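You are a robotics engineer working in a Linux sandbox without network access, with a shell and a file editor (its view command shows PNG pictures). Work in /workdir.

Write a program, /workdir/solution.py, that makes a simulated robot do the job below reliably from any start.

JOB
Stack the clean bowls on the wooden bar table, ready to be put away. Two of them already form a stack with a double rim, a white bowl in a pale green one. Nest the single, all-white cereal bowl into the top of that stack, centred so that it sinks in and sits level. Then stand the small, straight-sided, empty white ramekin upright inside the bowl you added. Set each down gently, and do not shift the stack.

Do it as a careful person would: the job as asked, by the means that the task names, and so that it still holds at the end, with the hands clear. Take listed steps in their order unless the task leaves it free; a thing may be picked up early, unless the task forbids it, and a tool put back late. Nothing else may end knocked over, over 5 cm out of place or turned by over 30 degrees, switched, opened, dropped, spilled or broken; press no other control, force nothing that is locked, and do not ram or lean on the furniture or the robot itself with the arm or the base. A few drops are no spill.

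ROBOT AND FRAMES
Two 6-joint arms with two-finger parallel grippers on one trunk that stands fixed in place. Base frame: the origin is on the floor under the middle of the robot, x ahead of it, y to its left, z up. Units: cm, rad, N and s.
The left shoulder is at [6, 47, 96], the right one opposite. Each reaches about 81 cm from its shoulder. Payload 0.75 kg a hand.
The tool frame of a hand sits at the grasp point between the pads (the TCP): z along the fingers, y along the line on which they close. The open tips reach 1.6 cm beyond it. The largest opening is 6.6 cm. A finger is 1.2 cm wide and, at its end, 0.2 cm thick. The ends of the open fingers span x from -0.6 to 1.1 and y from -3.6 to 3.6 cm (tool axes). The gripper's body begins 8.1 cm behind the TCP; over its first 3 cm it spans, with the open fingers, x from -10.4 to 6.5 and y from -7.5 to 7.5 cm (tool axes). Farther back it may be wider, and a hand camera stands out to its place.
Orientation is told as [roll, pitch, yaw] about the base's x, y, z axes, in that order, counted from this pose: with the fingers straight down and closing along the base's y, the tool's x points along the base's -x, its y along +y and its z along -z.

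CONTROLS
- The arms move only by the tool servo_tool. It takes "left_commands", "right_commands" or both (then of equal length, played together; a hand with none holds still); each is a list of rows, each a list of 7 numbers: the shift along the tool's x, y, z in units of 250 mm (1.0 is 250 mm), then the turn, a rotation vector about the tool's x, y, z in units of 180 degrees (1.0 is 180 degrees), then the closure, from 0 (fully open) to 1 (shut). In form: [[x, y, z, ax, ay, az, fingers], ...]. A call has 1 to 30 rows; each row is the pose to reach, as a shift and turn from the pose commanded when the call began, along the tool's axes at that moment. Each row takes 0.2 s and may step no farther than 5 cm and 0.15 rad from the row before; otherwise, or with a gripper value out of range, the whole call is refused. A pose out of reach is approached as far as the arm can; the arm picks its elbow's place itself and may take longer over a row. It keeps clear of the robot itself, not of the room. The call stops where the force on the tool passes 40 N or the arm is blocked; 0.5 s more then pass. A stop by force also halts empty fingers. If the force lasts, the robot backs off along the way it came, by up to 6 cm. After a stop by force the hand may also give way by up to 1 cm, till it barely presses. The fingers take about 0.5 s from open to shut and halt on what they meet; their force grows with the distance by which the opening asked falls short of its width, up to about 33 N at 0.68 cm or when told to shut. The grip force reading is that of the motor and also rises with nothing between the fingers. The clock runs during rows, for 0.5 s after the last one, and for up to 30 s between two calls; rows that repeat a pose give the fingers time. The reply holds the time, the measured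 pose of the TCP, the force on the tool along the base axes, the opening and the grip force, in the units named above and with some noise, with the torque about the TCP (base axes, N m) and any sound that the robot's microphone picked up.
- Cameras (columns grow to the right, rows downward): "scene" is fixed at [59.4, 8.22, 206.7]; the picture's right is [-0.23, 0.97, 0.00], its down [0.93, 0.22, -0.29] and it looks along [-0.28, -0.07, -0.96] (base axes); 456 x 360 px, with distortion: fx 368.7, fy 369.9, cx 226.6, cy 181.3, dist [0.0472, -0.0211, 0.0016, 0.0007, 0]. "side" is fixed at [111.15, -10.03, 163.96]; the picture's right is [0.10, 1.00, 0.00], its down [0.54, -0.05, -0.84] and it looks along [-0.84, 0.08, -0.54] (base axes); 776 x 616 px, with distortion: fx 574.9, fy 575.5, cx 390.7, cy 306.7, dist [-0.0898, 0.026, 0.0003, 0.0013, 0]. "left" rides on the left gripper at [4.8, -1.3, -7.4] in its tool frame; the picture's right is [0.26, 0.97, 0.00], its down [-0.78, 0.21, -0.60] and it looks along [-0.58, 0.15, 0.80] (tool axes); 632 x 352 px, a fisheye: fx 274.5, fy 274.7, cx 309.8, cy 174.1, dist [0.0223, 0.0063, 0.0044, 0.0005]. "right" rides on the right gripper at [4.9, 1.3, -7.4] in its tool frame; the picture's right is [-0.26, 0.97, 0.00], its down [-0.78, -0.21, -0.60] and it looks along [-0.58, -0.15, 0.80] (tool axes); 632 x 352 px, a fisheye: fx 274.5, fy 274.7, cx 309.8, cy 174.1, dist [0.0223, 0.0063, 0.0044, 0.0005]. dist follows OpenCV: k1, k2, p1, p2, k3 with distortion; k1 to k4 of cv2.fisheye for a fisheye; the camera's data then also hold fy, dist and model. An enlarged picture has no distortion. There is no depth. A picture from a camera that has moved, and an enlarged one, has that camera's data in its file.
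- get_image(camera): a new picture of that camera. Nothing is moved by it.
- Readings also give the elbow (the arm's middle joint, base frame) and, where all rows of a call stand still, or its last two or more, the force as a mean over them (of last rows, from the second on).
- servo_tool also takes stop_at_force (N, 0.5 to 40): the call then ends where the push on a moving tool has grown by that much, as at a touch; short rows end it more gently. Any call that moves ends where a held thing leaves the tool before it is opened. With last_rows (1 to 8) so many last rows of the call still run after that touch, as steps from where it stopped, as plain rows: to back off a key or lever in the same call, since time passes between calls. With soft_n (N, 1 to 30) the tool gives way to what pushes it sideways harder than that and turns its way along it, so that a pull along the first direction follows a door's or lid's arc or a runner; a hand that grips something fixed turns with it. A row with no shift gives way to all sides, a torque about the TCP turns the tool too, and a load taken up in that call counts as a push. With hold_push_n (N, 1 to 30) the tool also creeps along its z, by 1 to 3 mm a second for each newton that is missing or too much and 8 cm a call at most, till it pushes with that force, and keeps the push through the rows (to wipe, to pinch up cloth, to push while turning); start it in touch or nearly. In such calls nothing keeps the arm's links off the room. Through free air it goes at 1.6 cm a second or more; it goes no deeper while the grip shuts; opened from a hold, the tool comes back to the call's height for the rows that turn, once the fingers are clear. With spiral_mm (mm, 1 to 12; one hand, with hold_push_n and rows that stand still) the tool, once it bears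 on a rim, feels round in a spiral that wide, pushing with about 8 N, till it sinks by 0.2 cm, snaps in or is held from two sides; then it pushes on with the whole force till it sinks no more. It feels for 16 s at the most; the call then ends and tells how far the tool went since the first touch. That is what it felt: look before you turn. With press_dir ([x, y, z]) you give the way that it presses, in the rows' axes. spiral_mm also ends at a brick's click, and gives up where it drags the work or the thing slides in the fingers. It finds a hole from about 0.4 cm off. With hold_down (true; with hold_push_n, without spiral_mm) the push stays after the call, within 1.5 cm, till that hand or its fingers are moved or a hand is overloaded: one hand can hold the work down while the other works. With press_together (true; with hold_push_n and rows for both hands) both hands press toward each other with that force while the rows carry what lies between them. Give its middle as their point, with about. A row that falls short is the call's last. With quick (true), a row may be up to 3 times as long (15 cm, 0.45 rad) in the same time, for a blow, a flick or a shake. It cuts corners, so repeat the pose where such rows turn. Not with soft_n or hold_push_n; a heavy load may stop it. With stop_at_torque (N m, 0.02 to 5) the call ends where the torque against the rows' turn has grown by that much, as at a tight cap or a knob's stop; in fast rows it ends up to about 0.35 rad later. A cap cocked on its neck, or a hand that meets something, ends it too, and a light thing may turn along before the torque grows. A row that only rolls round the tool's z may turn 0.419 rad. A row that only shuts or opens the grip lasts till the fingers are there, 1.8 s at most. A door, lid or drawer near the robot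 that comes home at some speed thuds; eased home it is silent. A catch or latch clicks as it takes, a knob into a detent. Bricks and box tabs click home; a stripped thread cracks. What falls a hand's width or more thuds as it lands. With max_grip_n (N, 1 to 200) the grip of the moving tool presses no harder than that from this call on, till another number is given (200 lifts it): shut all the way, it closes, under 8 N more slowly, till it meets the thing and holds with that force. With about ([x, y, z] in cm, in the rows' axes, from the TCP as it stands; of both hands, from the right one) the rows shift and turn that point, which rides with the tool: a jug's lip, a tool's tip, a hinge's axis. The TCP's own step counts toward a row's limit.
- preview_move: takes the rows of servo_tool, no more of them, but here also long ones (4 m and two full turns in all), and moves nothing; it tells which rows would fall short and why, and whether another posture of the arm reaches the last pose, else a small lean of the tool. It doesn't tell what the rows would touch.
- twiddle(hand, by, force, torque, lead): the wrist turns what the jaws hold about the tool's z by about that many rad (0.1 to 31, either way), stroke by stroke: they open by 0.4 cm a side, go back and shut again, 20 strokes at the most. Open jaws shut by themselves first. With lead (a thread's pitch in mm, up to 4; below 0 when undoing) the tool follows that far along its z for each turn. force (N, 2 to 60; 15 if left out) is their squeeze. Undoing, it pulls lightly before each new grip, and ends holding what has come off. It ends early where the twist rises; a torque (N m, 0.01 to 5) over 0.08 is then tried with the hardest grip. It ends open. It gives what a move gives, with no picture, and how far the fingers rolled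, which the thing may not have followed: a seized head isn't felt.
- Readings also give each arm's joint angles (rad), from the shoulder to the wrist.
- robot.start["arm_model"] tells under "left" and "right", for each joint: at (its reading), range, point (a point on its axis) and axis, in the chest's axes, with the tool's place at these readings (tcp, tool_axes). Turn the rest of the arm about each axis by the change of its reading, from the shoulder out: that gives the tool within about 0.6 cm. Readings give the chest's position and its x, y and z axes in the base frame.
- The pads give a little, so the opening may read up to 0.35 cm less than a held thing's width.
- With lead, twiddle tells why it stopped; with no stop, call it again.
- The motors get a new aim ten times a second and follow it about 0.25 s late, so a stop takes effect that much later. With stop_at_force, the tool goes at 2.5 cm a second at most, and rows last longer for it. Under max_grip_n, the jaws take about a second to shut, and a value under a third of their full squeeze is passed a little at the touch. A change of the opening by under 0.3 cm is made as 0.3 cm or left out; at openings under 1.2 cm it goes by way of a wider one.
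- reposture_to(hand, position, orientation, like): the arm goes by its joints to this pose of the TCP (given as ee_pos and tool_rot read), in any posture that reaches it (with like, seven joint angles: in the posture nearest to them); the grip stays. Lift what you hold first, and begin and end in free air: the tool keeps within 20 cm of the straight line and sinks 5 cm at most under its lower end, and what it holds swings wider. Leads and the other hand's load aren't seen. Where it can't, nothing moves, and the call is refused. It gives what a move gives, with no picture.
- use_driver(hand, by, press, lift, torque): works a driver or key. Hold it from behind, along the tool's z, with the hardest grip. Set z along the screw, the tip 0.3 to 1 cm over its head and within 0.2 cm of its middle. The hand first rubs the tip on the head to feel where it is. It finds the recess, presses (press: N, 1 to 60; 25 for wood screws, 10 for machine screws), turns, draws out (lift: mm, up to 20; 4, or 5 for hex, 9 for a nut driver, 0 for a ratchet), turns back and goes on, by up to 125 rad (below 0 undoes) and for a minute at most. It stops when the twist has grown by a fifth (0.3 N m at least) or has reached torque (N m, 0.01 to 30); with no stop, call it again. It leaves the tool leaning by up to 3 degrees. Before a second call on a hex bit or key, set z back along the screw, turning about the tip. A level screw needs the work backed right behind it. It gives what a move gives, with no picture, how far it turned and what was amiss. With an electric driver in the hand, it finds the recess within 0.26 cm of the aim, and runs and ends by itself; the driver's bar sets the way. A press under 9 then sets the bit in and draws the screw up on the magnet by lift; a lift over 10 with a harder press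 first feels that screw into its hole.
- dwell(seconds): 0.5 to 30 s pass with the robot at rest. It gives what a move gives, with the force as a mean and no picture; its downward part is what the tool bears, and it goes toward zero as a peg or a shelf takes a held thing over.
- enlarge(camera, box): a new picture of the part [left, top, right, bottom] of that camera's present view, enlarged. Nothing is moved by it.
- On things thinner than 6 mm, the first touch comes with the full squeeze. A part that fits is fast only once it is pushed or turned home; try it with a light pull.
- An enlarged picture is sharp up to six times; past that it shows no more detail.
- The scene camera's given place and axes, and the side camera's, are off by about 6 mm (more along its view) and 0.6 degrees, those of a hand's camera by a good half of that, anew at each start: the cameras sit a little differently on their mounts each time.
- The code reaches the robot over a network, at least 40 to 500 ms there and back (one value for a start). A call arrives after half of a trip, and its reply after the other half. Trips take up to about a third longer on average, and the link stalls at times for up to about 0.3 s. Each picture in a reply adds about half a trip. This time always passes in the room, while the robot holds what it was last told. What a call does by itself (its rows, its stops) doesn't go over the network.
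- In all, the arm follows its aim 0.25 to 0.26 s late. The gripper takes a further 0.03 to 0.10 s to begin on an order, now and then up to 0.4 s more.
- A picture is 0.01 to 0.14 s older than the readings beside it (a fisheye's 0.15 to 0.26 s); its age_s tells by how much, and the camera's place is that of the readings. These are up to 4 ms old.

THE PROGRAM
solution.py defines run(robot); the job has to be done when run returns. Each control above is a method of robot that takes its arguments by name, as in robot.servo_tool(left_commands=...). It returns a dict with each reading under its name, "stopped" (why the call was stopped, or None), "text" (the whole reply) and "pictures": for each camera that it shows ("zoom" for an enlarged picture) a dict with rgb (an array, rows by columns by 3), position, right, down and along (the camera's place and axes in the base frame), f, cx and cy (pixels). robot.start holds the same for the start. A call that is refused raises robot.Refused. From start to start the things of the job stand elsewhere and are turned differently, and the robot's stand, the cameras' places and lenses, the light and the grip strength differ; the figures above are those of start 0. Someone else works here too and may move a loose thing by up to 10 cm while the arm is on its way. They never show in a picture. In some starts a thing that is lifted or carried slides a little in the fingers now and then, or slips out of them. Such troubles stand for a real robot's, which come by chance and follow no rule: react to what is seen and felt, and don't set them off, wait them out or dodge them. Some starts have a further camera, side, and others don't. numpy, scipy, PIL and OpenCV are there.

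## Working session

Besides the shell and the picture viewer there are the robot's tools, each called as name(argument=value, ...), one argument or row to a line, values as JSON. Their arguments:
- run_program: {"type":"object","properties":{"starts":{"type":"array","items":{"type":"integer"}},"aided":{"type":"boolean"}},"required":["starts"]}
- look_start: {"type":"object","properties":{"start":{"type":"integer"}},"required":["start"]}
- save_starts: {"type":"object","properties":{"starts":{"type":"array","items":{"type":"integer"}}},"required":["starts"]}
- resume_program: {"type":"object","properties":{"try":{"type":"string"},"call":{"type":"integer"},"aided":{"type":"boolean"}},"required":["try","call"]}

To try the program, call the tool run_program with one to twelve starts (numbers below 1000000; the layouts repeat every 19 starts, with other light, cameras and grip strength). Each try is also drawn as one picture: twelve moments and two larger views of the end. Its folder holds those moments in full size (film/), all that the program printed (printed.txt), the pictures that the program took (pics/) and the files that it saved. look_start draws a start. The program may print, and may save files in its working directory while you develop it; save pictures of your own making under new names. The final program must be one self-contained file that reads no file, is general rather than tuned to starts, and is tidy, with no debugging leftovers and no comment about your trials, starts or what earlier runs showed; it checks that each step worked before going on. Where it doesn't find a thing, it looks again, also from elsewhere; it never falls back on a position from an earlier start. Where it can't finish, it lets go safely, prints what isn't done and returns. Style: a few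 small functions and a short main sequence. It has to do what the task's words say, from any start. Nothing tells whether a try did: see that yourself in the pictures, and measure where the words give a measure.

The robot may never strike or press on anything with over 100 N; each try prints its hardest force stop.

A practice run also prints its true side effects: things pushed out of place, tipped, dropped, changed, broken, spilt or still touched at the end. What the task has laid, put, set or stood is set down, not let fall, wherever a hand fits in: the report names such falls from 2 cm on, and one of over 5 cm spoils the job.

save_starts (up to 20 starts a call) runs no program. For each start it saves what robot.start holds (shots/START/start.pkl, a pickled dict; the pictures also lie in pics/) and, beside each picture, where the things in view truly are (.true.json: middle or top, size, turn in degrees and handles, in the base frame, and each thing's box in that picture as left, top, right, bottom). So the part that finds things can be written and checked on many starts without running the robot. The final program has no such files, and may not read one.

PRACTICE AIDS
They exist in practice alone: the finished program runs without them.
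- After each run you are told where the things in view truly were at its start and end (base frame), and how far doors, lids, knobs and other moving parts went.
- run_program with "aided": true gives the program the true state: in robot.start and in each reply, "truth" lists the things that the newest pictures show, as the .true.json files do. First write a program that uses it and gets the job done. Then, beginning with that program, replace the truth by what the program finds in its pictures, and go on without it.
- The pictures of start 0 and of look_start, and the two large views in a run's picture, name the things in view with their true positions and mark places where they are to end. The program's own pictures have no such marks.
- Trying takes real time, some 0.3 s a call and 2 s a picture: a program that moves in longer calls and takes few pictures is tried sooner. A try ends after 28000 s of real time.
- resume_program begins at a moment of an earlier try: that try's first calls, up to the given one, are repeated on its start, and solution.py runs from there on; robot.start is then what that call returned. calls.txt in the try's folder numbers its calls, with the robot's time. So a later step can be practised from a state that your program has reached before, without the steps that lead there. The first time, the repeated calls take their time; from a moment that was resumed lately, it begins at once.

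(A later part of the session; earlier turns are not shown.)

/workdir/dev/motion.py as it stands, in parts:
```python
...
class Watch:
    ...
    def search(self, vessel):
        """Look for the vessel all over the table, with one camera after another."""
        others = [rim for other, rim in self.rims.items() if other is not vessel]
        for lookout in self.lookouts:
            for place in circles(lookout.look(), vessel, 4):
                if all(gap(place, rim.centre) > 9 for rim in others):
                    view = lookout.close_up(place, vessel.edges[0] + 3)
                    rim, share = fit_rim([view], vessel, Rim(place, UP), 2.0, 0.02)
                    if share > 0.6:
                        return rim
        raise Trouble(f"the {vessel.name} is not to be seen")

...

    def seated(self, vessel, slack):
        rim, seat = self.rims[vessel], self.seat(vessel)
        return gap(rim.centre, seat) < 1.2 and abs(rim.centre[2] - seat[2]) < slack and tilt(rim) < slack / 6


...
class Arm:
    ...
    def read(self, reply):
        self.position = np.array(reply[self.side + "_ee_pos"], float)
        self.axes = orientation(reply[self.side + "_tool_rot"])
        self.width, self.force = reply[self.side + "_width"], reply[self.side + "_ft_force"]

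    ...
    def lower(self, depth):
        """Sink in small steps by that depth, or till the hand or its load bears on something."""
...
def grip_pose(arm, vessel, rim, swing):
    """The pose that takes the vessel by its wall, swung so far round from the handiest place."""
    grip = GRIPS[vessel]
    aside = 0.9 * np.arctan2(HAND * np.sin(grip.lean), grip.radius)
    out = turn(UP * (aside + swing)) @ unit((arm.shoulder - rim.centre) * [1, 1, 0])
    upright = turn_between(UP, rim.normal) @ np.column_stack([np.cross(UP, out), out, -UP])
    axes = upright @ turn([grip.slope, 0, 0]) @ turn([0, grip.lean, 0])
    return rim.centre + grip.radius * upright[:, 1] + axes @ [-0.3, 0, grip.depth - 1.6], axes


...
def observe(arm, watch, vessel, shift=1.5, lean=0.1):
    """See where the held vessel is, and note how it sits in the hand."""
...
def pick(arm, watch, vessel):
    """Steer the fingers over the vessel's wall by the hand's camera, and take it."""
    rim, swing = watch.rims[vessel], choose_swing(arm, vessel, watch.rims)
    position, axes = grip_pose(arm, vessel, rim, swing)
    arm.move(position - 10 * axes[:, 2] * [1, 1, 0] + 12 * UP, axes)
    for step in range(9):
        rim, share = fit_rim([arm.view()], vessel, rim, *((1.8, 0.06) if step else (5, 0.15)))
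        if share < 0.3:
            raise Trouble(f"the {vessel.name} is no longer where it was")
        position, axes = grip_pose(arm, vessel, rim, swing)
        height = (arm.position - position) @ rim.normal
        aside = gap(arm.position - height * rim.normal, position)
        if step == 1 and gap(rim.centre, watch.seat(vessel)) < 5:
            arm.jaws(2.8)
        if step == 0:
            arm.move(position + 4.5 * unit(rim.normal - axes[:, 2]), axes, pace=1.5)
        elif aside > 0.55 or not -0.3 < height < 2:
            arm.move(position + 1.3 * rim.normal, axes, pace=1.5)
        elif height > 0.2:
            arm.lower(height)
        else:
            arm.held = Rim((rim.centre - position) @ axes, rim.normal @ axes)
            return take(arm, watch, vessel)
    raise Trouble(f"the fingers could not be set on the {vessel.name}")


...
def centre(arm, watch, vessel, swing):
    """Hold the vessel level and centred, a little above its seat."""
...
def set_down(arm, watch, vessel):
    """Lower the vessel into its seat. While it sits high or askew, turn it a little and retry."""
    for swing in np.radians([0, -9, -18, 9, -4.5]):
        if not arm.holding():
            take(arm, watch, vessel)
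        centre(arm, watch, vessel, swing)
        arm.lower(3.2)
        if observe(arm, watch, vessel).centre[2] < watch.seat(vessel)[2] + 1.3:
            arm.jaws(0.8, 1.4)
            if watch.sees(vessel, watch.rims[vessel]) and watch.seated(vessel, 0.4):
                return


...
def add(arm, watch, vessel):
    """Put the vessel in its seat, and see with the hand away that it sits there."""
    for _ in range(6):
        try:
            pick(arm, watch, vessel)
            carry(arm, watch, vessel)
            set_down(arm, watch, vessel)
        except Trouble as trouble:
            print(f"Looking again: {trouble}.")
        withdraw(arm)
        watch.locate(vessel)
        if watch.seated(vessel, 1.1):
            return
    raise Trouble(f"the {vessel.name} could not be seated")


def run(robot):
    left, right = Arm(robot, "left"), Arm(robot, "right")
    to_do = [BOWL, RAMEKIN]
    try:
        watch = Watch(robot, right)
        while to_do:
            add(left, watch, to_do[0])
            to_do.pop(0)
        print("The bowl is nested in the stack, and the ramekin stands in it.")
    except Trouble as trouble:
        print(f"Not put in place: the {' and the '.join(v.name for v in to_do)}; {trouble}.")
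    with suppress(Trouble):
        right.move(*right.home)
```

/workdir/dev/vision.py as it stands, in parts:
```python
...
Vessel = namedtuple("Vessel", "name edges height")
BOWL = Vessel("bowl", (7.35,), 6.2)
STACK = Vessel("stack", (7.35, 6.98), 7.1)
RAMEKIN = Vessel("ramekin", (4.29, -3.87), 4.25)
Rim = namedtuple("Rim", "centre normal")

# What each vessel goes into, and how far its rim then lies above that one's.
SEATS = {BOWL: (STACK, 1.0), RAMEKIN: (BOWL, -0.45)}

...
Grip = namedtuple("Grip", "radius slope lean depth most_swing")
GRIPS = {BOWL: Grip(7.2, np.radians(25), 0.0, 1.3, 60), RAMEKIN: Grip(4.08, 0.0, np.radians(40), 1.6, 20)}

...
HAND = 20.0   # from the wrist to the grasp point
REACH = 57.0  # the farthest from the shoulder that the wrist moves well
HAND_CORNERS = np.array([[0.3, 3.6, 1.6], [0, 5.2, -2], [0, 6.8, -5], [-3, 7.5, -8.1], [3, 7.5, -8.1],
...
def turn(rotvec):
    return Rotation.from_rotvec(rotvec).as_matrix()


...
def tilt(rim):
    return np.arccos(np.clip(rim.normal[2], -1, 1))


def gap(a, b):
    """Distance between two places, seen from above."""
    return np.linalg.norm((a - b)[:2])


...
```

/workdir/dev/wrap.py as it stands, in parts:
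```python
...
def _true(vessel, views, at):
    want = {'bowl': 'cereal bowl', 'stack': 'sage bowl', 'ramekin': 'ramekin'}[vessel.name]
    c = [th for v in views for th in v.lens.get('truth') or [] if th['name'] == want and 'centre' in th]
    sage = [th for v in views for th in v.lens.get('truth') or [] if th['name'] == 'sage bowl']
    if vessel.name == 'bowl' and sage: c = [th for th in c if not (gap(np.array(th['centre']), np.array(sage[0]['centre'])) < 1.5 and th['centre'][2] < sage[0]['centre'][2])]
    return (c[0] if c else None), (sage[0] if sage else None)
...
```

```bash
cd /workdir/dev; cp motion.py motion_010.py; cp vision.py vision_010.py; python3 - <<'E'
import re
v=open('vision.py').read()
v=v.replace('''RAMEKIN = Vessel("ramekin", (4.29, -3.87), 4.25)
''','''PILE = Vessel("stack of three", (7.35,), 8.2)
RAMEKIN = Vessel("ramekin", (4.29, -3.87), 4.25)
''')
v=v.replace("RAMEKIN: (BOWL, -0.45)}","RAMEKIN: (PILE, -0.45)}")
v=v.replace("GRIPS = {BOWL: Grip(7.2, np.radians(25), 0.0, 1.3, 60), RAMEKIN: Grip(4.08, 0.0, np.radians(40), 1.6, 20)}",
"GRIPS = {BOWL: Grip(7.2, np.radians(25), 0.0, 2.4, 60), RAMEKIN: Grip(4.08, 0.0, np.radians(22), 2.4, 20)}")
v=v.replace("REACH = 57.0","REACH = 58.5")
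open('vision.py','w').write(v)
m=open('motion.py').read()
m=m.replace("others = [rim for other, rim in self.rims.items() if other is not vessel]","others = [rim for other, rim in self.rims.items() if other.height > vessel.height]")
m=m.replace('''    def seated(self, vessel, slack):
        rim, seat = self.rims[vessel], self.seat(vessel)
        return gap(rim.centre, seat) < 1.2 and abs(rim.centre[2] - seat[2]) < slack and tilt(rim) < slack / 6
''','''    def seated(self, vessel, rise, degrees):
        rim, seat = self.rims[vessel], self.seat(vessel)
        return gap(rim.centre, seat) < 1.2 and rim.centre[2] - seat[2] < rise and np.degrees(tilt(rim)) < degrees
''')
m=m.replace("watch.seated(vessel, 0.4)","watch.seated(vessel, 0.5, 6)").replace("watch.seated(vessel, 1.1)","watch.seated(vessel, 1.1, 8)")
m=m.replace('''    axes = upright @ turn([grip.slope, 0, 0]) @ turn([0, grip.lean, 0])
    return rim.centre + grip.radius * upright[:, 1] + axes @ [-0.3, 0, grip.depth - 1.6], axes
''','''    wall = upright @ turn([grip.slope, 0, 0])
    pinch = rim.centre + grip.radius * upright[:, 1] + grip.depth / 2 * np.cos(grip.lean) * wall[:, 2]
    axes = wall @ turn([0, grip.lean, 0])
    return pinch - axes @ [0.3, 0, 1.6 - grip.depth / 2], axes
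''')
m=m.replace("elif aside > 0.55 or not -0.3 < height < 2:","elif aside > 0.55 or not -0.6 < height < 2:")
m=m.replace("elif height > 0.2:","elif height > 0.3:")
m=m.replace("[0, -9, -18, 9, -4.5]","[0, 12, -12, 6, -6]")
m=m.replace("arm.lower(3.2)\n        if observe(arm, watch, vessel).centre[2] < watch.seat(vessel)[2] + 1.3:","arm.lower(3.2)\n        if observe(arm, watch, vessel).centre[2] < watch.seat(vessel)[2] + 1.5:")
m=m.replace('''        while to_do:
            add(left, watch, to_do[0])
            to_do.pop(0)
''','''        add(left, watch, BOWL)
        to_do.remove(BOWL)
        watch.rims = {PILE: watch.rims[BOWL], RAMEKIN: watch.rims[RAMEKIN]}
        add(left, watch, RAMEKIN)
''')
open('motion.py','w').write(m)
w=open('wrap.py').read()
w=w.replace("'ramekin': 'ramekin'}","'ramekin': 'ramekin', 'stack of three': 'cereal bowl'}")
open('wrap.py','w').write(w)
E
diff motion.py motion_010.py; cat vision.py motion.py wrap.py > ../solution.py
```

```text
64c64
<         others = [rim for other, rim in self.rims.items() if other.height > vessel.height]
---
>         others = [rim for other, rim in self.rims.items() if other is not vessel]
94c94
<     def seated(self, vessel, rise, degrees):
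---
>     def seated(self, vessel, slack):
96c96
<         return gap(rim.centre, seat) < 1.2 and rim.centre[2] - seat[2] < rise and np.degrees(tilt(rim)) < degrees
---
>         return gap(rim.centre, seat) < 1.2 and abs(rim.centre[2] - seat[2]) < slack and tilt(rim) < slack / 6
185,188c185,186
<     wall = upright @ turn([grip.slope, 0, 0])
<     pinch = rim.centre + grip.radius * upright[:, 1] + grip.depth / 2 * np.cos(grip.lean) * wall[:, 2]
<     axes = wall @ turn([0, grip.lean, 0])
<     return pinch - axes @ [0.3, 0, 1.6 - grip.depth / 2], axes
---
>     axes = upright @ turn([grip.slope, 0, 0]) @ turn([0, grip.lean, 0])
>     return rim.centre + grip.radius * upright[:, 1] + axes @ [-0.3, 0, grip.depth - 1.6], axes
243c241
<         elif aside > 0.55 or not -0.6 < height < 2:
---
>         elif aside > 0.55 or not -0.3 < height < 2:
245c243
<         elif height > 0.3:
---
>         elif height > 0.2:
297c295
<     for swing in np.radians([0, 12, -12, 6, -6]):
---
>     for swing in np.radians([0, -9, -18, 9, -4.5]):
302c300
<         if observe(arm, watch, vessel).centre[2] < watch.seat(vessel)[2] + 1.5:
---
>         if observe(arm, watch, vessel).centre[2] < watch.seat(vessel)[2] + 1.3:
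304c302
<             if watch.sees(vessel, watch.rims[vessel]) and watch.seated(vessel, 0.5, 6):
---
>             if watch.sees(vessel, watch.rims[vessel]) and watch.seated(vessel, 0.4):
339c337
<         if watch.seated(vessel, 1.1, 8):
---
>         if watch.seated(vessel, 1.1):
349,352c347,349
<         add(left, watch, BOWL)
<         to_do.remove(BOWL)
<         watch.rims = {PILE: watch.rims[BOWL], RAMEKIN: watch.rims[RAMEKIN]}
<         add(left, watch, RAMEKIN)
---
>         while to_do:
>             add(left, watch, to_do[0])
>             to_do.pop(0)
```

run_program(
  starts=[11,13],
  aided=true,
)

```text
start 11: the program ran to its end; ended at 377 s after 263 calls; force stops 0; side effects: none; picture: runs/012_start11/film.png
truly, at the start (base frame, cm): cereal bowl middle [40.0, -8.0, 103.1], turned 90.0 degrees; pantry bowl top [46.0, 12.0, 100.5], turned 90.0 degrees; ramekin middle [28.0, 13.3, 102.1], turned 80.0 degrees; sage bowl middle [46.0, 12.0, 104.0], turned 90.0 degrees; cereal bowl middle [46.0, 12.0, 103.1], turned 90.0 degrees
truly, at the end (base frame, cm): cereal bowl middle [46.0, 11.8, 105.1], turned 91.0 degrees; pantry bowl top [46.0, 11.8, 100.5], turned 91.0 degrees; ramekin middle [46.1, 11.8, 105.5], turned 95.0 degrees; sage bowl middle [46.0, 11.8, 104.1], turned 91.0 degrees; cereal bowl middle [46.0, 11.8, 103.1], turned 91.0 degrees
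Looking again: the bowl is no longer where it was.
Looking again: a move was stopped: stopped in row 3 (left hand): the held thing left the tool; the commanded pose is now the measured one.
The bowl is nested in the stack, and the ramekin stands in it.

start 13: the program ran to its end; ended at 350 s after 303 calls; force stops 0; side effects: none; picture: runs/012_start13/film.png
truly, at the start (base frame, cm): cereal bowl middle [32.6, -16.3, 103.1], turned 98.0 degrees; pantry bowl top [46.0, 7.0, 100.5], turned 90.0 degrees; ramekin middle [31.6, 4.4, 102.1], turned -177.0 degrees; sage bowl middle [46.0, 7.0, 104.0], turned 90.0 degrees
truly, at the end (base frame, cm): cereal bowl middle [46.0, 7.3, 105.8], turned 83.0 degrees; pantry bowl top [46.0, 7.3, 100.5], turned 95.0 degrees; ramekin middle [46.1, 7.3, 106.1], turned -156.0 degrees; sage bowl middle [46.0, 7.3, 104.1], turned 95.0 degrees
Looking again: the bowl is no longer where it was.
The bowl is nested in the stack, and the ramekin stands in it.
```

```bash
cd /workdir/runs/012_start11; grep -v "outline\[\| lower " trace.txt | cut -c1-215 | sed -n '8,200p'
```

```text
  fit[true_up] stack ri#14 c[ 45.67  12.33 107.55] n[-0. -0.] dg0.8 share 0.60 [0.6] | true [46.0, 12.0, 104.0] t0 y90.0 err [-0.33  0.33  0.45] 
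  swing 0 pitch 0
#15 t24.5 pick n17 d[ -4.25 -44.46  -1.58] r42 p[34.25, 2.46, 117.36] F[-11.3, 19.2, -16.4] w6.6 g0.1 q6 1.564 
  fit[pick] bowl le#16 c[ 40.15  -8.49 106.31] n[-0.06 -0.01] dg1.5 share 0.65 [0.65] | true [40.0, -8.0, 103.1] t0 y90.0 err [ 0.34 -0.44  0.12] 
#17 t28.2 pick n8 d[ 0.74 -0.55  8.75] r3 p[36.05, -1.67, 109.73] F[-6.7, 11.3, -4.3] w6.6 g0.1 q6 1.574 
  fit[pick] bowl le#18 c[ 43.48  -8.22 107.93] n[-0.14 -0.12] dg3.7 share 0.19 [0.19] | true [48.4, -7.2, 103.1] t0 y91.0 err [-4.48 -0.66  1.78] 
>>> Looking again: the bowl is no longer where it was.
#19 t30.5 withdraw n1 d[0. 0. 0.] r0 p[36.05, -1.69, 109.69] F[-7.4, 11.9, -4.7] w6.6 g0.0 q6 1.574 
#20 t32.8 withdraw n7 d[-0. -0. -5.] r1 p[35.1, -0.49, 111.9] F[1.3, -1.4, -7.6] w6.6 g0.1 q6 1.574 
#21 t34.9 withdraw n6 d[-0.44  4.36 -9.76] r0 p[30.72, 6.39, 119.62] F[10.0, -17.5, 13.0] w6.6 g0.2 q6 1.576 
#22 t36.0 withdraw n1 d[0. 0. 0.] r0 p[30.7, 6.43, 119.64] F[8.9, -17.1, 11.3] w6.6 g0.1 q6 1.576 
#23 t40.1 withdraw n16 d[-20.6   33.57 -10.51] r40 p[30.11, 47.46, 115.96] F[4.6, -0.7, 3.4] w6.6 g0.1 q6 -0.04 
  fit[locate] bowl sc,si,ri#26 c[ 45.41  13.05 107.1 ] n[-0.03  0.  ] dg2.0 share 0.58 [0.71 0.46 0.57] | true [48.4, -7.2, 103.1] t0 y91.0 err [-2.9  20.24  0.91] sage [46.0, 12.0, 104.0] y90.0
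  fit[search] bowl sc#28 c[ 48.44  -6.2  105.95] n[-0.  0.] dg0.3 share 1.00 [1.] | true [48.4, -7.2, 103.1] t0 y91.0 err [ 0.06  0.99 -0.25] 
  swing 20 pitch 5
#29 t49.6 pick n19 d[ -9.14 -47.59   0.38] r70 p[38.93, 0.01, 117.06] F[-11.2, 20.0, -15.0] w6.6 g0.0 q6 2.056 
  fit[pick] bowl le#30 c[ 48.46  -7.75 106.71] n[-0.07 -0.03] dg1.7 share 0.72 [0.72] | true [48.4, -7.2, 103.1] t0 y91.0 err [ 0.27 -0.47  0.52] 
#31 t53.4 pick n8 d[0.74 1.19 8.19] r4 p[41.46, -3.27, 109.64] F[-12.0, 19.2, -8.4] w6.6 g0.1 q6 2.079 
  fit[pick] bowl le#32 c[ 48.    -7.96 106.57] n[-0.07 -0.02] dg0.5 share 0.62 [0.62] | true [48.4, -7.2, 103.1] t0 y91.0 err [-0.17 -0.68  0.38] 
#33 t56.5 pick n5 d[0.11 0.83 2.93] r2 p[42.32, -4.29, 107.0] F[-11.0, 18.9, -6.8] w6.6 g0.1 q6 2.075 
  fit[pick] bowl le#34 c[ 47.85  -8.01 106.52] n[-0.07 -0.02] dg0.2 share 0.59 [0.59] | true [48.4, -7.2, 103.1] t0 y91.0 err [-0.32 -0.74  0.33] 
  fit[pick] bowl le#39 c[ 47.73  -8.09 106.51] n[-0.07 -0.02] dg0.1 share 0.57 [0.57] | true [48.4, -7.2, 103.1] t0 y91.0 err [-0.45 -0.81  0.32] 
#40 t67.6 take n4 d[0. 0. 0.] r0 p[42.52, -4.52, 104.89] F[2.5, -5.7, 0.6] w0.36 g26.6 q6 2.089 
#41 t69.9 take n7 d[ 0.   -1.77 -2.42] r3 p[42.58, -4.61, 106.19] F[1.8, -3.5, -7.4] w0.36 g25.6 q6 2.087 
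  fit[take] bowl sc,si,ri#44 c[ 48.17  -5.06 108.62] n[-0.16  0.11] dg3.3 share 0.47 [0.42 0.72 0.31] | true [49.0, -6.6, 105.6] t12 y97.0 err [-0.32  1.2  -0.02] 
#45 t75.6 carry n10 d[-4.15 -2.43 -8.12] r18 p[42.31, 0.54, 113.65] F[1.1, -2.6, -10.0] w0.36 g26.4 q6 1.628 
  fit[carry] bowl sc,si,ri#48 c[ 46.76  -1.67 116.05] n[-0.1   0.15] dg0.8 share 0.51 [0.47 0.73 0.33] | true [47.4, -3.3, 113.0] t11 y80.0 err [-0.34  1.16 -0.  ] 
#49 t82.2 carry n14 d[-8.03  9.45 -7.2 ] r13 p[40.79, 14.91, 114.78] F[13.3, -14.5, 4.8] w0.36 g26.6 q6 1.607 
  fit[carry] bowl sc,si,ri#52 c[ 45.74  12.84 116.  ] n[-0.01  0.03] dg0.5 share 0.56 [0.45 0.9  0.37] | true [46.2, 11.8, 113.1] t2 y88.0 err [-0.43  0.95 -0.19] 
  fit[carry] stack sc,si,ri#55 c[ 45.61  12.96 107.07] n[-0. -0.] dg0.0 share 0.41 [0.57 0.34 0.33] | true [46.0, 12.0, 104.0] t0 y90.0 err [-0.38  0.97 -0.03] 
#56 t90.2 centre n5 d[0.02 1.79 3.16] r2 p[40.75, 15.34, 111.14] F[13.8, -11.9, 5.7] w0.36 g25.7 q6 1.607 
  fit[centre] bowl sc,si,ri#59 c[ 45.73  13.25 112.26] n[0.01 0.  ] dg0.0 share 0.50 [0.47 0.74 0.29] | true [46.1, 12.3, 109.3] t0 y88.0 err [-0.4   0.95 -0.14] 
#60 t94.5 centre n4 d[0.33 0.74 1.89] r1 p[40.64, 15.02, 109.05] F[15.6, -12.7, 4.3] w0.36 g26.1 q6 1.627 
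  fit[centre] bowl sc,si,ri#63 c[ 45.63  12.91 110.19] n[-0.   -0.01] dg0.0 share 0.57 [0.47 0.83 0.41] | true [46.0, 12.0, 107.2] t1 y89.0 err [-0.37  0.94 -0.11] 
  fit[set_down] bowl sc,si,ri#76 c[ 45.47  12.92 109.45] n[-0.02  0.  ] dg0.1 share 0.56 [0.46 0.75 0.47] | true [45.9, 11.9, 106.4] t1 y89.0 err [-0.36  1.02 -0.05] sage [46.0, 12.0, 104.1] y90.0
#77 t116.6 set_down n2 d[0. 0. 0.] r0 p[40.5, 15.0, 108.2] F[5.7, -5.6, -1.8] w1.38 g0.1 q6 1.634 
  fit[set_down] bowl sc,si,ri#80 c[ 45.35  13.13 108.95] n[-0.04  0.02] dg0.6 share 0.59 [0.47 0.81 0.47] | true [45.8, 12.1, 105.9] t3 y89.0 err [-0.34  0.97 -0.05] sage [45.7, 12.2, 104.2] y89.0
#81 t121.9 take n4 d[0. 0. 0.] r0 p[40.41, 15.11, 108.21] F[2.8, -1.8, -0.2] w0.36 g25.3 q6 1.634 
#82 t124.2 take n7 d[-0.07 -1.31 -2.7 ] r0 p[40.27, 15.22, 111.33] F[-5.5, 5.6, -6.8] w0.37 g26.0 q6 1.632 
  fit[take] bowl sc,si,ri#85 c[ 45.72  12.75 111.25] n[-0.    0.03] dg1.5 share 0.56 [0.43 0.82 0.43] | true [46.1, 11.7, 108.2] t2 y88.0 err [-0.38  0.96 -0.05] 
#86 t128.7 centre n4 d[ 1.02 -0.71 -0.91] r12 p[39.69, 14.43, 112.78] F[-9.9, 13.8, -13.2] w0.36 g25.8 q6 1.904 
  fit[centre] bowl sc,si,ri#89 c[ 45.97  13.13 111.85] n[0.02 0.02] dg0.9 share 0.49 [0.3  0.79 0.38] | true [46.3, 12.1, 108.8] t2 y99.0 err [-0.41  0.98 -0.05] 
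#90 t133.0 centre n4 d[0.44 0.94 1.43] r2 p[39.49, 14.05, 110.77] F[6.5, -6.1, 4.0] w0.36 g26.4 q6 1.939 
  fit[centre] bowl sc,si,ri#93 c[ 45.82  12.84 109.83] n[ 0.01 -0.01] dg0.1 share 0.51 [0.28 0.81 0.45] | true [46.2, 11.9, 106.8] t1 y99.0 err [-0.42  0.98 -0.07] 
#94 t137.2 centre n3 d[ 0.    0.22 -0.1 ] r0 p[39.28, 13.99, 110.46] F[8.5, -9.2, 5.5] w0.36 g25.9 q6 1.944 
  fit[centre] bowl sc,si,ri#97 c[ 45.61  12.82 109.46] n[ 0.02 -0.01] dg0.0 share 0.54 [0.3  0.83 0.5 ] | true [46.0, 11.9, 106.4] t1 y99.0 err [-0.45  0.96 -0.04] 
#98 t141.4 centre n3 d[-0.18 -0.2  -0.63] r1 p[39.33, 14.02, 110.36] F[7.8, -7.0, -1.3] w0.36 g26.3 q6 1.951 
  fit[centre] bowl sc,si,ri#101 c[ 45.7   12.87 109.46] n[ 0.01 -0.02] dg0.1 share 0.51 [0.27 0.76 0.51] | true [46.1, 11.9, 106.4] t1 y99.0 err [-0.43  1.02 -0.04] 
#102 t145.4 centre n3 d[-0.12 -0.18 -0.71] r1 p[39.24, 14.09, 111.11] F[7.7, -11.4, 1.5] w0.36 g25.9 q6 1.948 
  fit[centre] bowl sc,si,ri#105 c[ 45.61  12.9  110.31] n[-0.01 -0.  ] dg0.0 share 0.49 [0.26 0.81 0.43] | true [46.0, 11.9, 107.3] t0 y99.0 err [-0.38  1.   -0.09] 
  fit[set_down] bowl sc,si,ri#122 c[ 45.54  13.   108.81] n[-0.04  0.03] dg0.2 share 0.52 [0.27 0.77 0.53] | true [46.0, 11.9, 105.7] t3 y99.0 err [-0.35  1.02  0.01] sage [45.9, 12.0, 104.1] y91.0
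#123 t173.7 set_down n2 d[0. 0. 0.] r0 p[39.19, 14.23, 109.34] F[-0.2, -2.3, -1.8] w1.39 g0.0 q6 1.967 
  fit[set_down] bowl sc,si,ri#126 c[ 45.54  12.99 108.8 ] n[-0.04  0.02] dg0.0 share 0.55 [0.27 0.8  0.58] | true [46.0, 11.9, 105.7] t3 y99.0 err [-0.35  1.01  0.  ] sage [45.9, 12.0, 104.1] y91.0
#127 t178.5 take n4 d[0. 0. 0.] r0 p[39.19, 14.25, 109.37] F[7.0, -8.8, 4.2] w0.36 g25.7 q6 1.967 
#128 t180.8 take n7 d[-0.18 -1.41 -2.64] r0 p[38.97, 14.4, 112.47] F[-8.5, 9.2, -13.0] w0.36 g25.4 q6 1.948 
  fit[take] bowl sc,si,ri#131 c[ 45.35  13.05 111.79] n[-0.02  0.02] dg0.3 share 0.53 [0.28 0.84 0.45] | true [45.8, 12.0, 108.8] t2 y99.0 err [-0.39  0.97 -0.11] 
#132 t186.0 centre n6 d[-2.76 -0.3  -0.4 ] r24 p[40.68, 16.54, 112.15] F[-0.9, 0.0, -10.7] w0.36 g25.4 q6 1.34 
  fit[centre] bowl sc,si,ri#135 c[ 45.17  12.58 111.46] n[0.01 0.01] dg0.8 share 0.59 [0.57 0.78 0.4 ] | true [45.5, 11.6, 108.4] t1 y75.0 err [-0.36  0.96 -0.04] 
#136 t190.5 centre n4 d[-0.48  0.56  1.11] r1 p[41.1, 16.86, 111.23] F[12.4, -10.5, 5.9] w0.36 g26.4 q6 1.325 
  fit[centre] bowl sc,si,ri#139 c[ 45.62  12.91 110.5 ] n[0.01 0.  ] dg0.1 share 0.57 [0.53 0.82 0.35] | true [46.0, 11.9, 107.5] t1 y75.0 err [-0.41  1.   -0.1 ] 
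  fit[set_down] bowl sc,si,ri#153 c[ 45.61  12.94 109.01] n[-0.02  0.03] dg0.3 share 0.62 [0.54 0.8  0.53] | true [46.1, 11.8, 105.9] t2 y74.0 err [-0.43  1.05  0.01] sage [45.9, 12.0, 104.1] y91.0
#154 t214.2 set_down n2 d[0. 0. 0.] r0 p[41.11, 16.95, 109.51] F[6.8, -5.6, 0.6] w1.39 g0.1 q6 1.318 
  fit[set_down] bowl sc,si,ri#157 c[ 45.58  12.93 108.96] n[-0.02  0.02] dg0.1 share 0.63 [0.55 0.78 0.55] | true [46.0, 11.9, 105.9] t2 y74.0 err [-0.35  0.97 -0.04] sage [45.9, 12.0, 104.1] y91.0
#158 t218.6 take n4 d[0. 0. 0.] r0 p[41.1, 16.97, 109.53] F[11.5, -9.0, 6.6] w0.36 g26.2 q6 1.318 
#159 t220.9 take n7 d[-0.24 -1.31 -2.69] r0 p[40.89, 17.09, 112.53] F[-5.9, 4.1, -12.3] w0.36 g26.3 q6 1.318 
  fit[take] bowl sc,si,ri#162 c[ 45.37  13.   111.81] n[-0.01  0.  ] dg0.4 share 0.60 [0.56 0.84 0.4 ] | true [45.8, 12.0, 108.8] t1 y74.0 err [-0.4   1.   -0.09] 
#163 t225.8 centre n5 d[ 1.61 -1.04 -0.2 ] r18 p[39.97, 15.64, 113.78] F[-9.5, 11.5, -14.0] w0.36 g25.9 q6 1.763 
  fit[centre] bowl sc,si,ri#166 c[ 45.94  13.45 112.79] n[ 0.01 -0.  ] dg0.6 share 0.51 [0.36 0.81 0.36] | true [46.3, 12.5, 109.8] t0 y93.0 err [-0.38  0.96 -0.11] 
#167 t230.5 centre n5 d[0.76 1.14 2.25] r0 p[39.72, 14.92, 111.02] F[4.6, -5.3, 5.7] w0.41 g25.3 q6 1.798 
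  fit[centre] bowl sc,si,ri#170 c[ 45.69  12.8  109.03] n[ 0.11 -0.07] dg1.0 share 0.55 [0.33 0.8  0.51] | true [45.8, 12.0, 106.0] t8 y93.0 err [-0.45  1.03 -0.04] 
#171 t234.9 centre n4 d[-0.13  0.15 -0.53] r8 p[39.54, 14.87, 110.42] F[10.2, -13.1, 6.1] w0.42 g25.8 q6 1.85 
  fit[centre] bowl sc,si,ri#174 c[ 45.8   12.74 108.84] n[ 0.06 -0.04] dg0.3 share 0.57 [0.38 0.82 0.5 ] | true [46.0, 11.9, 105.8] t4 y93.0 err [-0.4   0.97 -0.05] 
#175 t239.1 centre n3 d[-0.18 -0.18 -0.99] r4 p[39.36, 15.18, 111.51] F[10.2, -13.7, 4.3] w0.49 g25.1 q6 1.876 
  fit[centre] bowl sc,si,ri#178 c[ 45.58  12.95 109.02] n[ 0.18 -0.08] dg1.4 share 0.56 [0.32 0.78 0.6 ] | true [45.5, 12.2, 106.0] t12 y92.0 err [-0.49  0.98 -0.02] 
#179 t243.6 centre n4 d[ 0.02  0.34 -0.12] r11 p[39.03, 15.46, 111.47] F[8.1, -12.6, 4.1] w0.51 g25.9 q6 2.065 
  fit[centre] bowl sc,si,ri#182 c[ 45.66  13.02 109.06] n[ 0.19 -0.05] dg1.3 share 0.62 [0.45 0.85 0.57] | true [45.5, 12.2, 106.1] t11 y89.0 err [-0.42  0.97 -0.08] 
#183 t248.1 centre n4 d[ 0.19  0.34 -0.13] r11 p[38.88, 15.73, 111.66] F[-3.9, 6.5, -5.7] w0.0 g20.1 q6 2.368 stopped in row 3 (left hand): the held thing left the tool; the commanded pose is now the measured one
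>>> Looking again: a move was stopped: stopped in row 3 (left hand): the held thing left the tool; the commanded pose is now the measured one.
#184 t249.4 withdraw n1 d[0. 0. 0.] r0 p[38.88, 15.73, 111.68] F[-2.2, 2.9, -2.7] w1.39 g0.0 q6 2.368 
#185 t251.8 withdraw n7 d[-0. -0. -5.] r0 p[35.38, 17.27, 113.93] F[8.4, -10.1, 2.1] w1.39 g0.1 q6 2.351 
#186 t254.0 withdraw n6 d[-2.83  0.11 -9.04] r0 p[29.55, 23.04, 119.18] F[6.4, -7.5, 2.3] w1.39 g0.1 q6 2.243 
#187 t255.6 withdraw n1 d[0. 0. 0.] r0 p[29.48, 23.12, 119.1] F[0.9, -7.9, 4.3] w6.6 g0.1 q6 2.231 
#188 t259.5 withdraw n15 d[-19.98  11.87  -6.47] r78 p[29.97, 47.17, 115.82] F[-9.1, -1.5, -10.3] w6.6 g0.0 q6 -0.024 
  fit[locate] bowl sc,si,ri#191 c[ 45.68  12.83 108.16] n[-0. -0.] dg0.9 share 0.85 [1.   0.88 0.66] | true [46.1, 11.8, 105.1] t0 y91.0 err [-0.42  1.04 -0.04] sage [46.1, 11.8, 104.1] y91.0
  swing 0 pitch 0
#192 t266.5 pick n17 d[  5.89 -28.9    1.23] r91 p[23.87, 18.68, 115.13] F[-5.0, 8.0, -7.3] w6.6 g0.0 q6 2.44 
  fit[pick] ramekin le#193 c[ 28.66  12.98 104.32] n[-0.04 -0.03] dg1.2 share 0.76 [0.76] | true [28.0, 13.3, 102.1] t0 y80.0 err [ 0.74 -0.24  0.1 ] 
#194 t270.6 pick n8 d[ 1.54 -0.68  8.45] r2 p[24.67, 13.99, 108.28] F[1.6, 0.7, 6.6] w6.6 g0.1 q6 2.478 
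  fit[pick] ramekin le#195 c[ 28.3   12.83 104.31] n[-0.06 -0.02] dg0.4 share 0.75 [0.75] | true [28.0, 13.3, 102.1] t0 y80.0 err [ 0.42 -0.42  0.1 ] 
#196 t273.9 pick n5 d[-0.7   0.58  3.71] r1 p[24.2, 13.36, 104.46] F[1.0, 0.1, 6.1] w6.6 g0.1 q6 2.48 
  fit[pick] ramekin le#197 c[ 28.03  12.77 104.34] n[-0.05 -0.02] dg0.3 share 0.73 [0.72] | true [28.0, 13.3, 102.1] t0 y80.0 err [ 0.15 -0.5   0.12] 
  fit[pick] ramekin le#203 c[ 27.96  12.76 104.35] n[-0.05 -0.02] dg0.1 share 0.72 [0.72] | true [28.0, 13.3, 102.1] t0 y80.0 err [ 0.08 -0.5   0.13] 
#204 t286.4 take n4 d[0. 0. 0.] r0 p[24.3, 13.27, 103.15] F[0.0, 2.1, 5.2] w0.63 g26.0 q6 2.477 
#205 t288.8 take n7 d[ 1.05 -0.16 -2.81] r0 p[24.26, 13.31, 105.28] F[-3.4, 5.6, -8.6] w0.63 g27.0 q6 2.496 
  fit[take] ramekin sc,si,ri#208 c[ 27.6   14.38 106.68] n[-0.02 -0.01] dg1.8 share 0.35 [0.14 0.7  0.2 ] | true [28.0, 13.4, 104.4] t1 y80.0 err [-0.37  1.    0.16] 
#209 t295.1 carry n9 d[ 3.   -3.55 -7.26] r4 p[27.26, 12.91, 113.83] F[-7.8, 9.6, -12.3] w0.61 g25.8 q6 2.531 
  fit[carry] ramekin sc,si,ri#212 c[ 30.44  14.27 114.9 ] n[-0.01  0.01] dg0.3 share 0.34 [0.1  0.73 0.21] | true [31.0, 13.3, 112.9] t1 y82.0 err [-0.54  0.95 -0.12] 
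#213 t302.4 carry n15 d[  2.16 -15.5    1.66] r13 p[43.0, 10.72, 113.53] F[-18.6, 14.1, -16.3] w0.61 g26.1 q6 2.571 
  fit[carry] ramekin sc,si,ri#216 c[ 46.23  12.93 114.58] n[-0.   -0.02] dg0.5 share 0.32 [0.22 0.52 0.23] | true [46.7, 11.9, 112.5] t1 y94.0 err [-0.47  1.07 -0.04] 
  fit[carry] stack of three sc,si,ri#219 c[ 45.68  12.83 108.14] n[-0. -0.] dg0.0 share 0.62 [0.79 0.65 0.42] | true [46.1, 11.8, 105.1] t0 y91.0 err [-0.42  1.03 -0.06] 
#220 t310.1 centre n5 d[-0.93  0.62  2.46] r1 p[43.04, 10.48, 109.13] F[20.4, -16.5, 9.3] w0.61 g25.9 q6 2.562 
  fit[centre] ramekin sc,si,ri#223 c[ 46.28  12.68 110.21] n[ 0.03 -0.02] dg0.1 share 0.34 [0.23 0.58 0.21] | true [46.7, 11.7, 108.0] t1 y95.0 err [-0.48  1.04  0.09] 
#224 t314.9 centre n3 d[-0.29  0.55 -0.1 ] r0 p[42.44, 10.65, 109.16] F[19.6, -15.0, 9.3] w0.61 g26.3 q6 2.564 
  fit[centre] ramekin sc,si,ri#227 c[ 45.68  12.84 110.23] n[ 0.03 -0.03] dg0.0 share 0.36 [0.24 0.59 0.26] | true [46.1, 11.8, 108.0] t1 y95.0 err [-0.48  1.1   0.11] 
  fit[set_down] ramekin sc,si,ri#250 c[ 45.59  12.88 107.74] n[-0.01  0.  ] dg0.2 share 0.35 [0.23 0.57 0.25] | true [46.1, 11.8, 105.5] t2 y95.0 err [-0.48  1.07  0.12] sage [46.0, 11.8, 104.1] y91.0
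#251 t352.9 set_down n2 d[0. 0. 0.] r0 p[42.21, 10.74, 106.44] F[-4.1, 4.4, -5.4] w1.39 g0.1 q6 2.532 
  fit[set_down] ramekin sc,si,ri#254 c[ 45.62  12.85 107.73] n[-0.02  0.01] dg0.0 share 0.35 [0.25 0.59 0.21] | true [46.1, 11.8, 105.5] t1 y95.0 err [-0.44  1.04  0.11] sage [46.0, 11.8, 104.1] y91.0
#255 t357.1 withdraw n1 d[0. 0. 0.] r0 p[42.18, 10.71, 106.49] F[-2.0, 3.6, -4.1] w1.41 g0.0 q6 2.532 
#256 t359.6 withdraw n8 d[ 0.  0. -5.] r0 p[41.76, 12.14, 109.89] F[3.0, -2.9, -5.9] w1.41 g0.1 q6 2.538 
#257 t362.0 withdraw n7 d[ -3.47   4.15 -10.85] r0 p[35.87, 17.9, 119.15] F[0.9, -2.5, -8.7] w1.41 g0.0 q6 2.56 
#258 t363.6 withdraw n1 d[0. 0. 0.] r0 p[35.87, 17.93, 119.24] F[0.4, -1.5, -7.8] w6.6 g0.1 q6 2.566 
#259 t368.3 withdraw n19 d[-28.99  -1.87  -6.86] r106 p[29.9, 47.37, 116.01] F[10.3, -0.9, 9.7] w6.6 g0.1 q6 -0.031 
  fit[locate] ramekin sc,si,ri#262 c[ 45.62  12.85 107.72] n[-0.02  0.01] dg1.0 share 0.75 [0.91 0.78 0.58] | true [46.1, 11.8, 105.5] t1 y95.0 err [-0.45  1.04  0.1 ] sage [46.0, 11.8, 104.1] y91.0
>>> The bowl is nested in the stack, and the ramekin stands in it.
#263 t376.5 run n20 d[-34.76  -1.37 -11.69] r107 p[30.4, -46.83, 115.8] F[12.4, 0.3, 11.0] w6.6 g0.2 q6 -0.002 
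```

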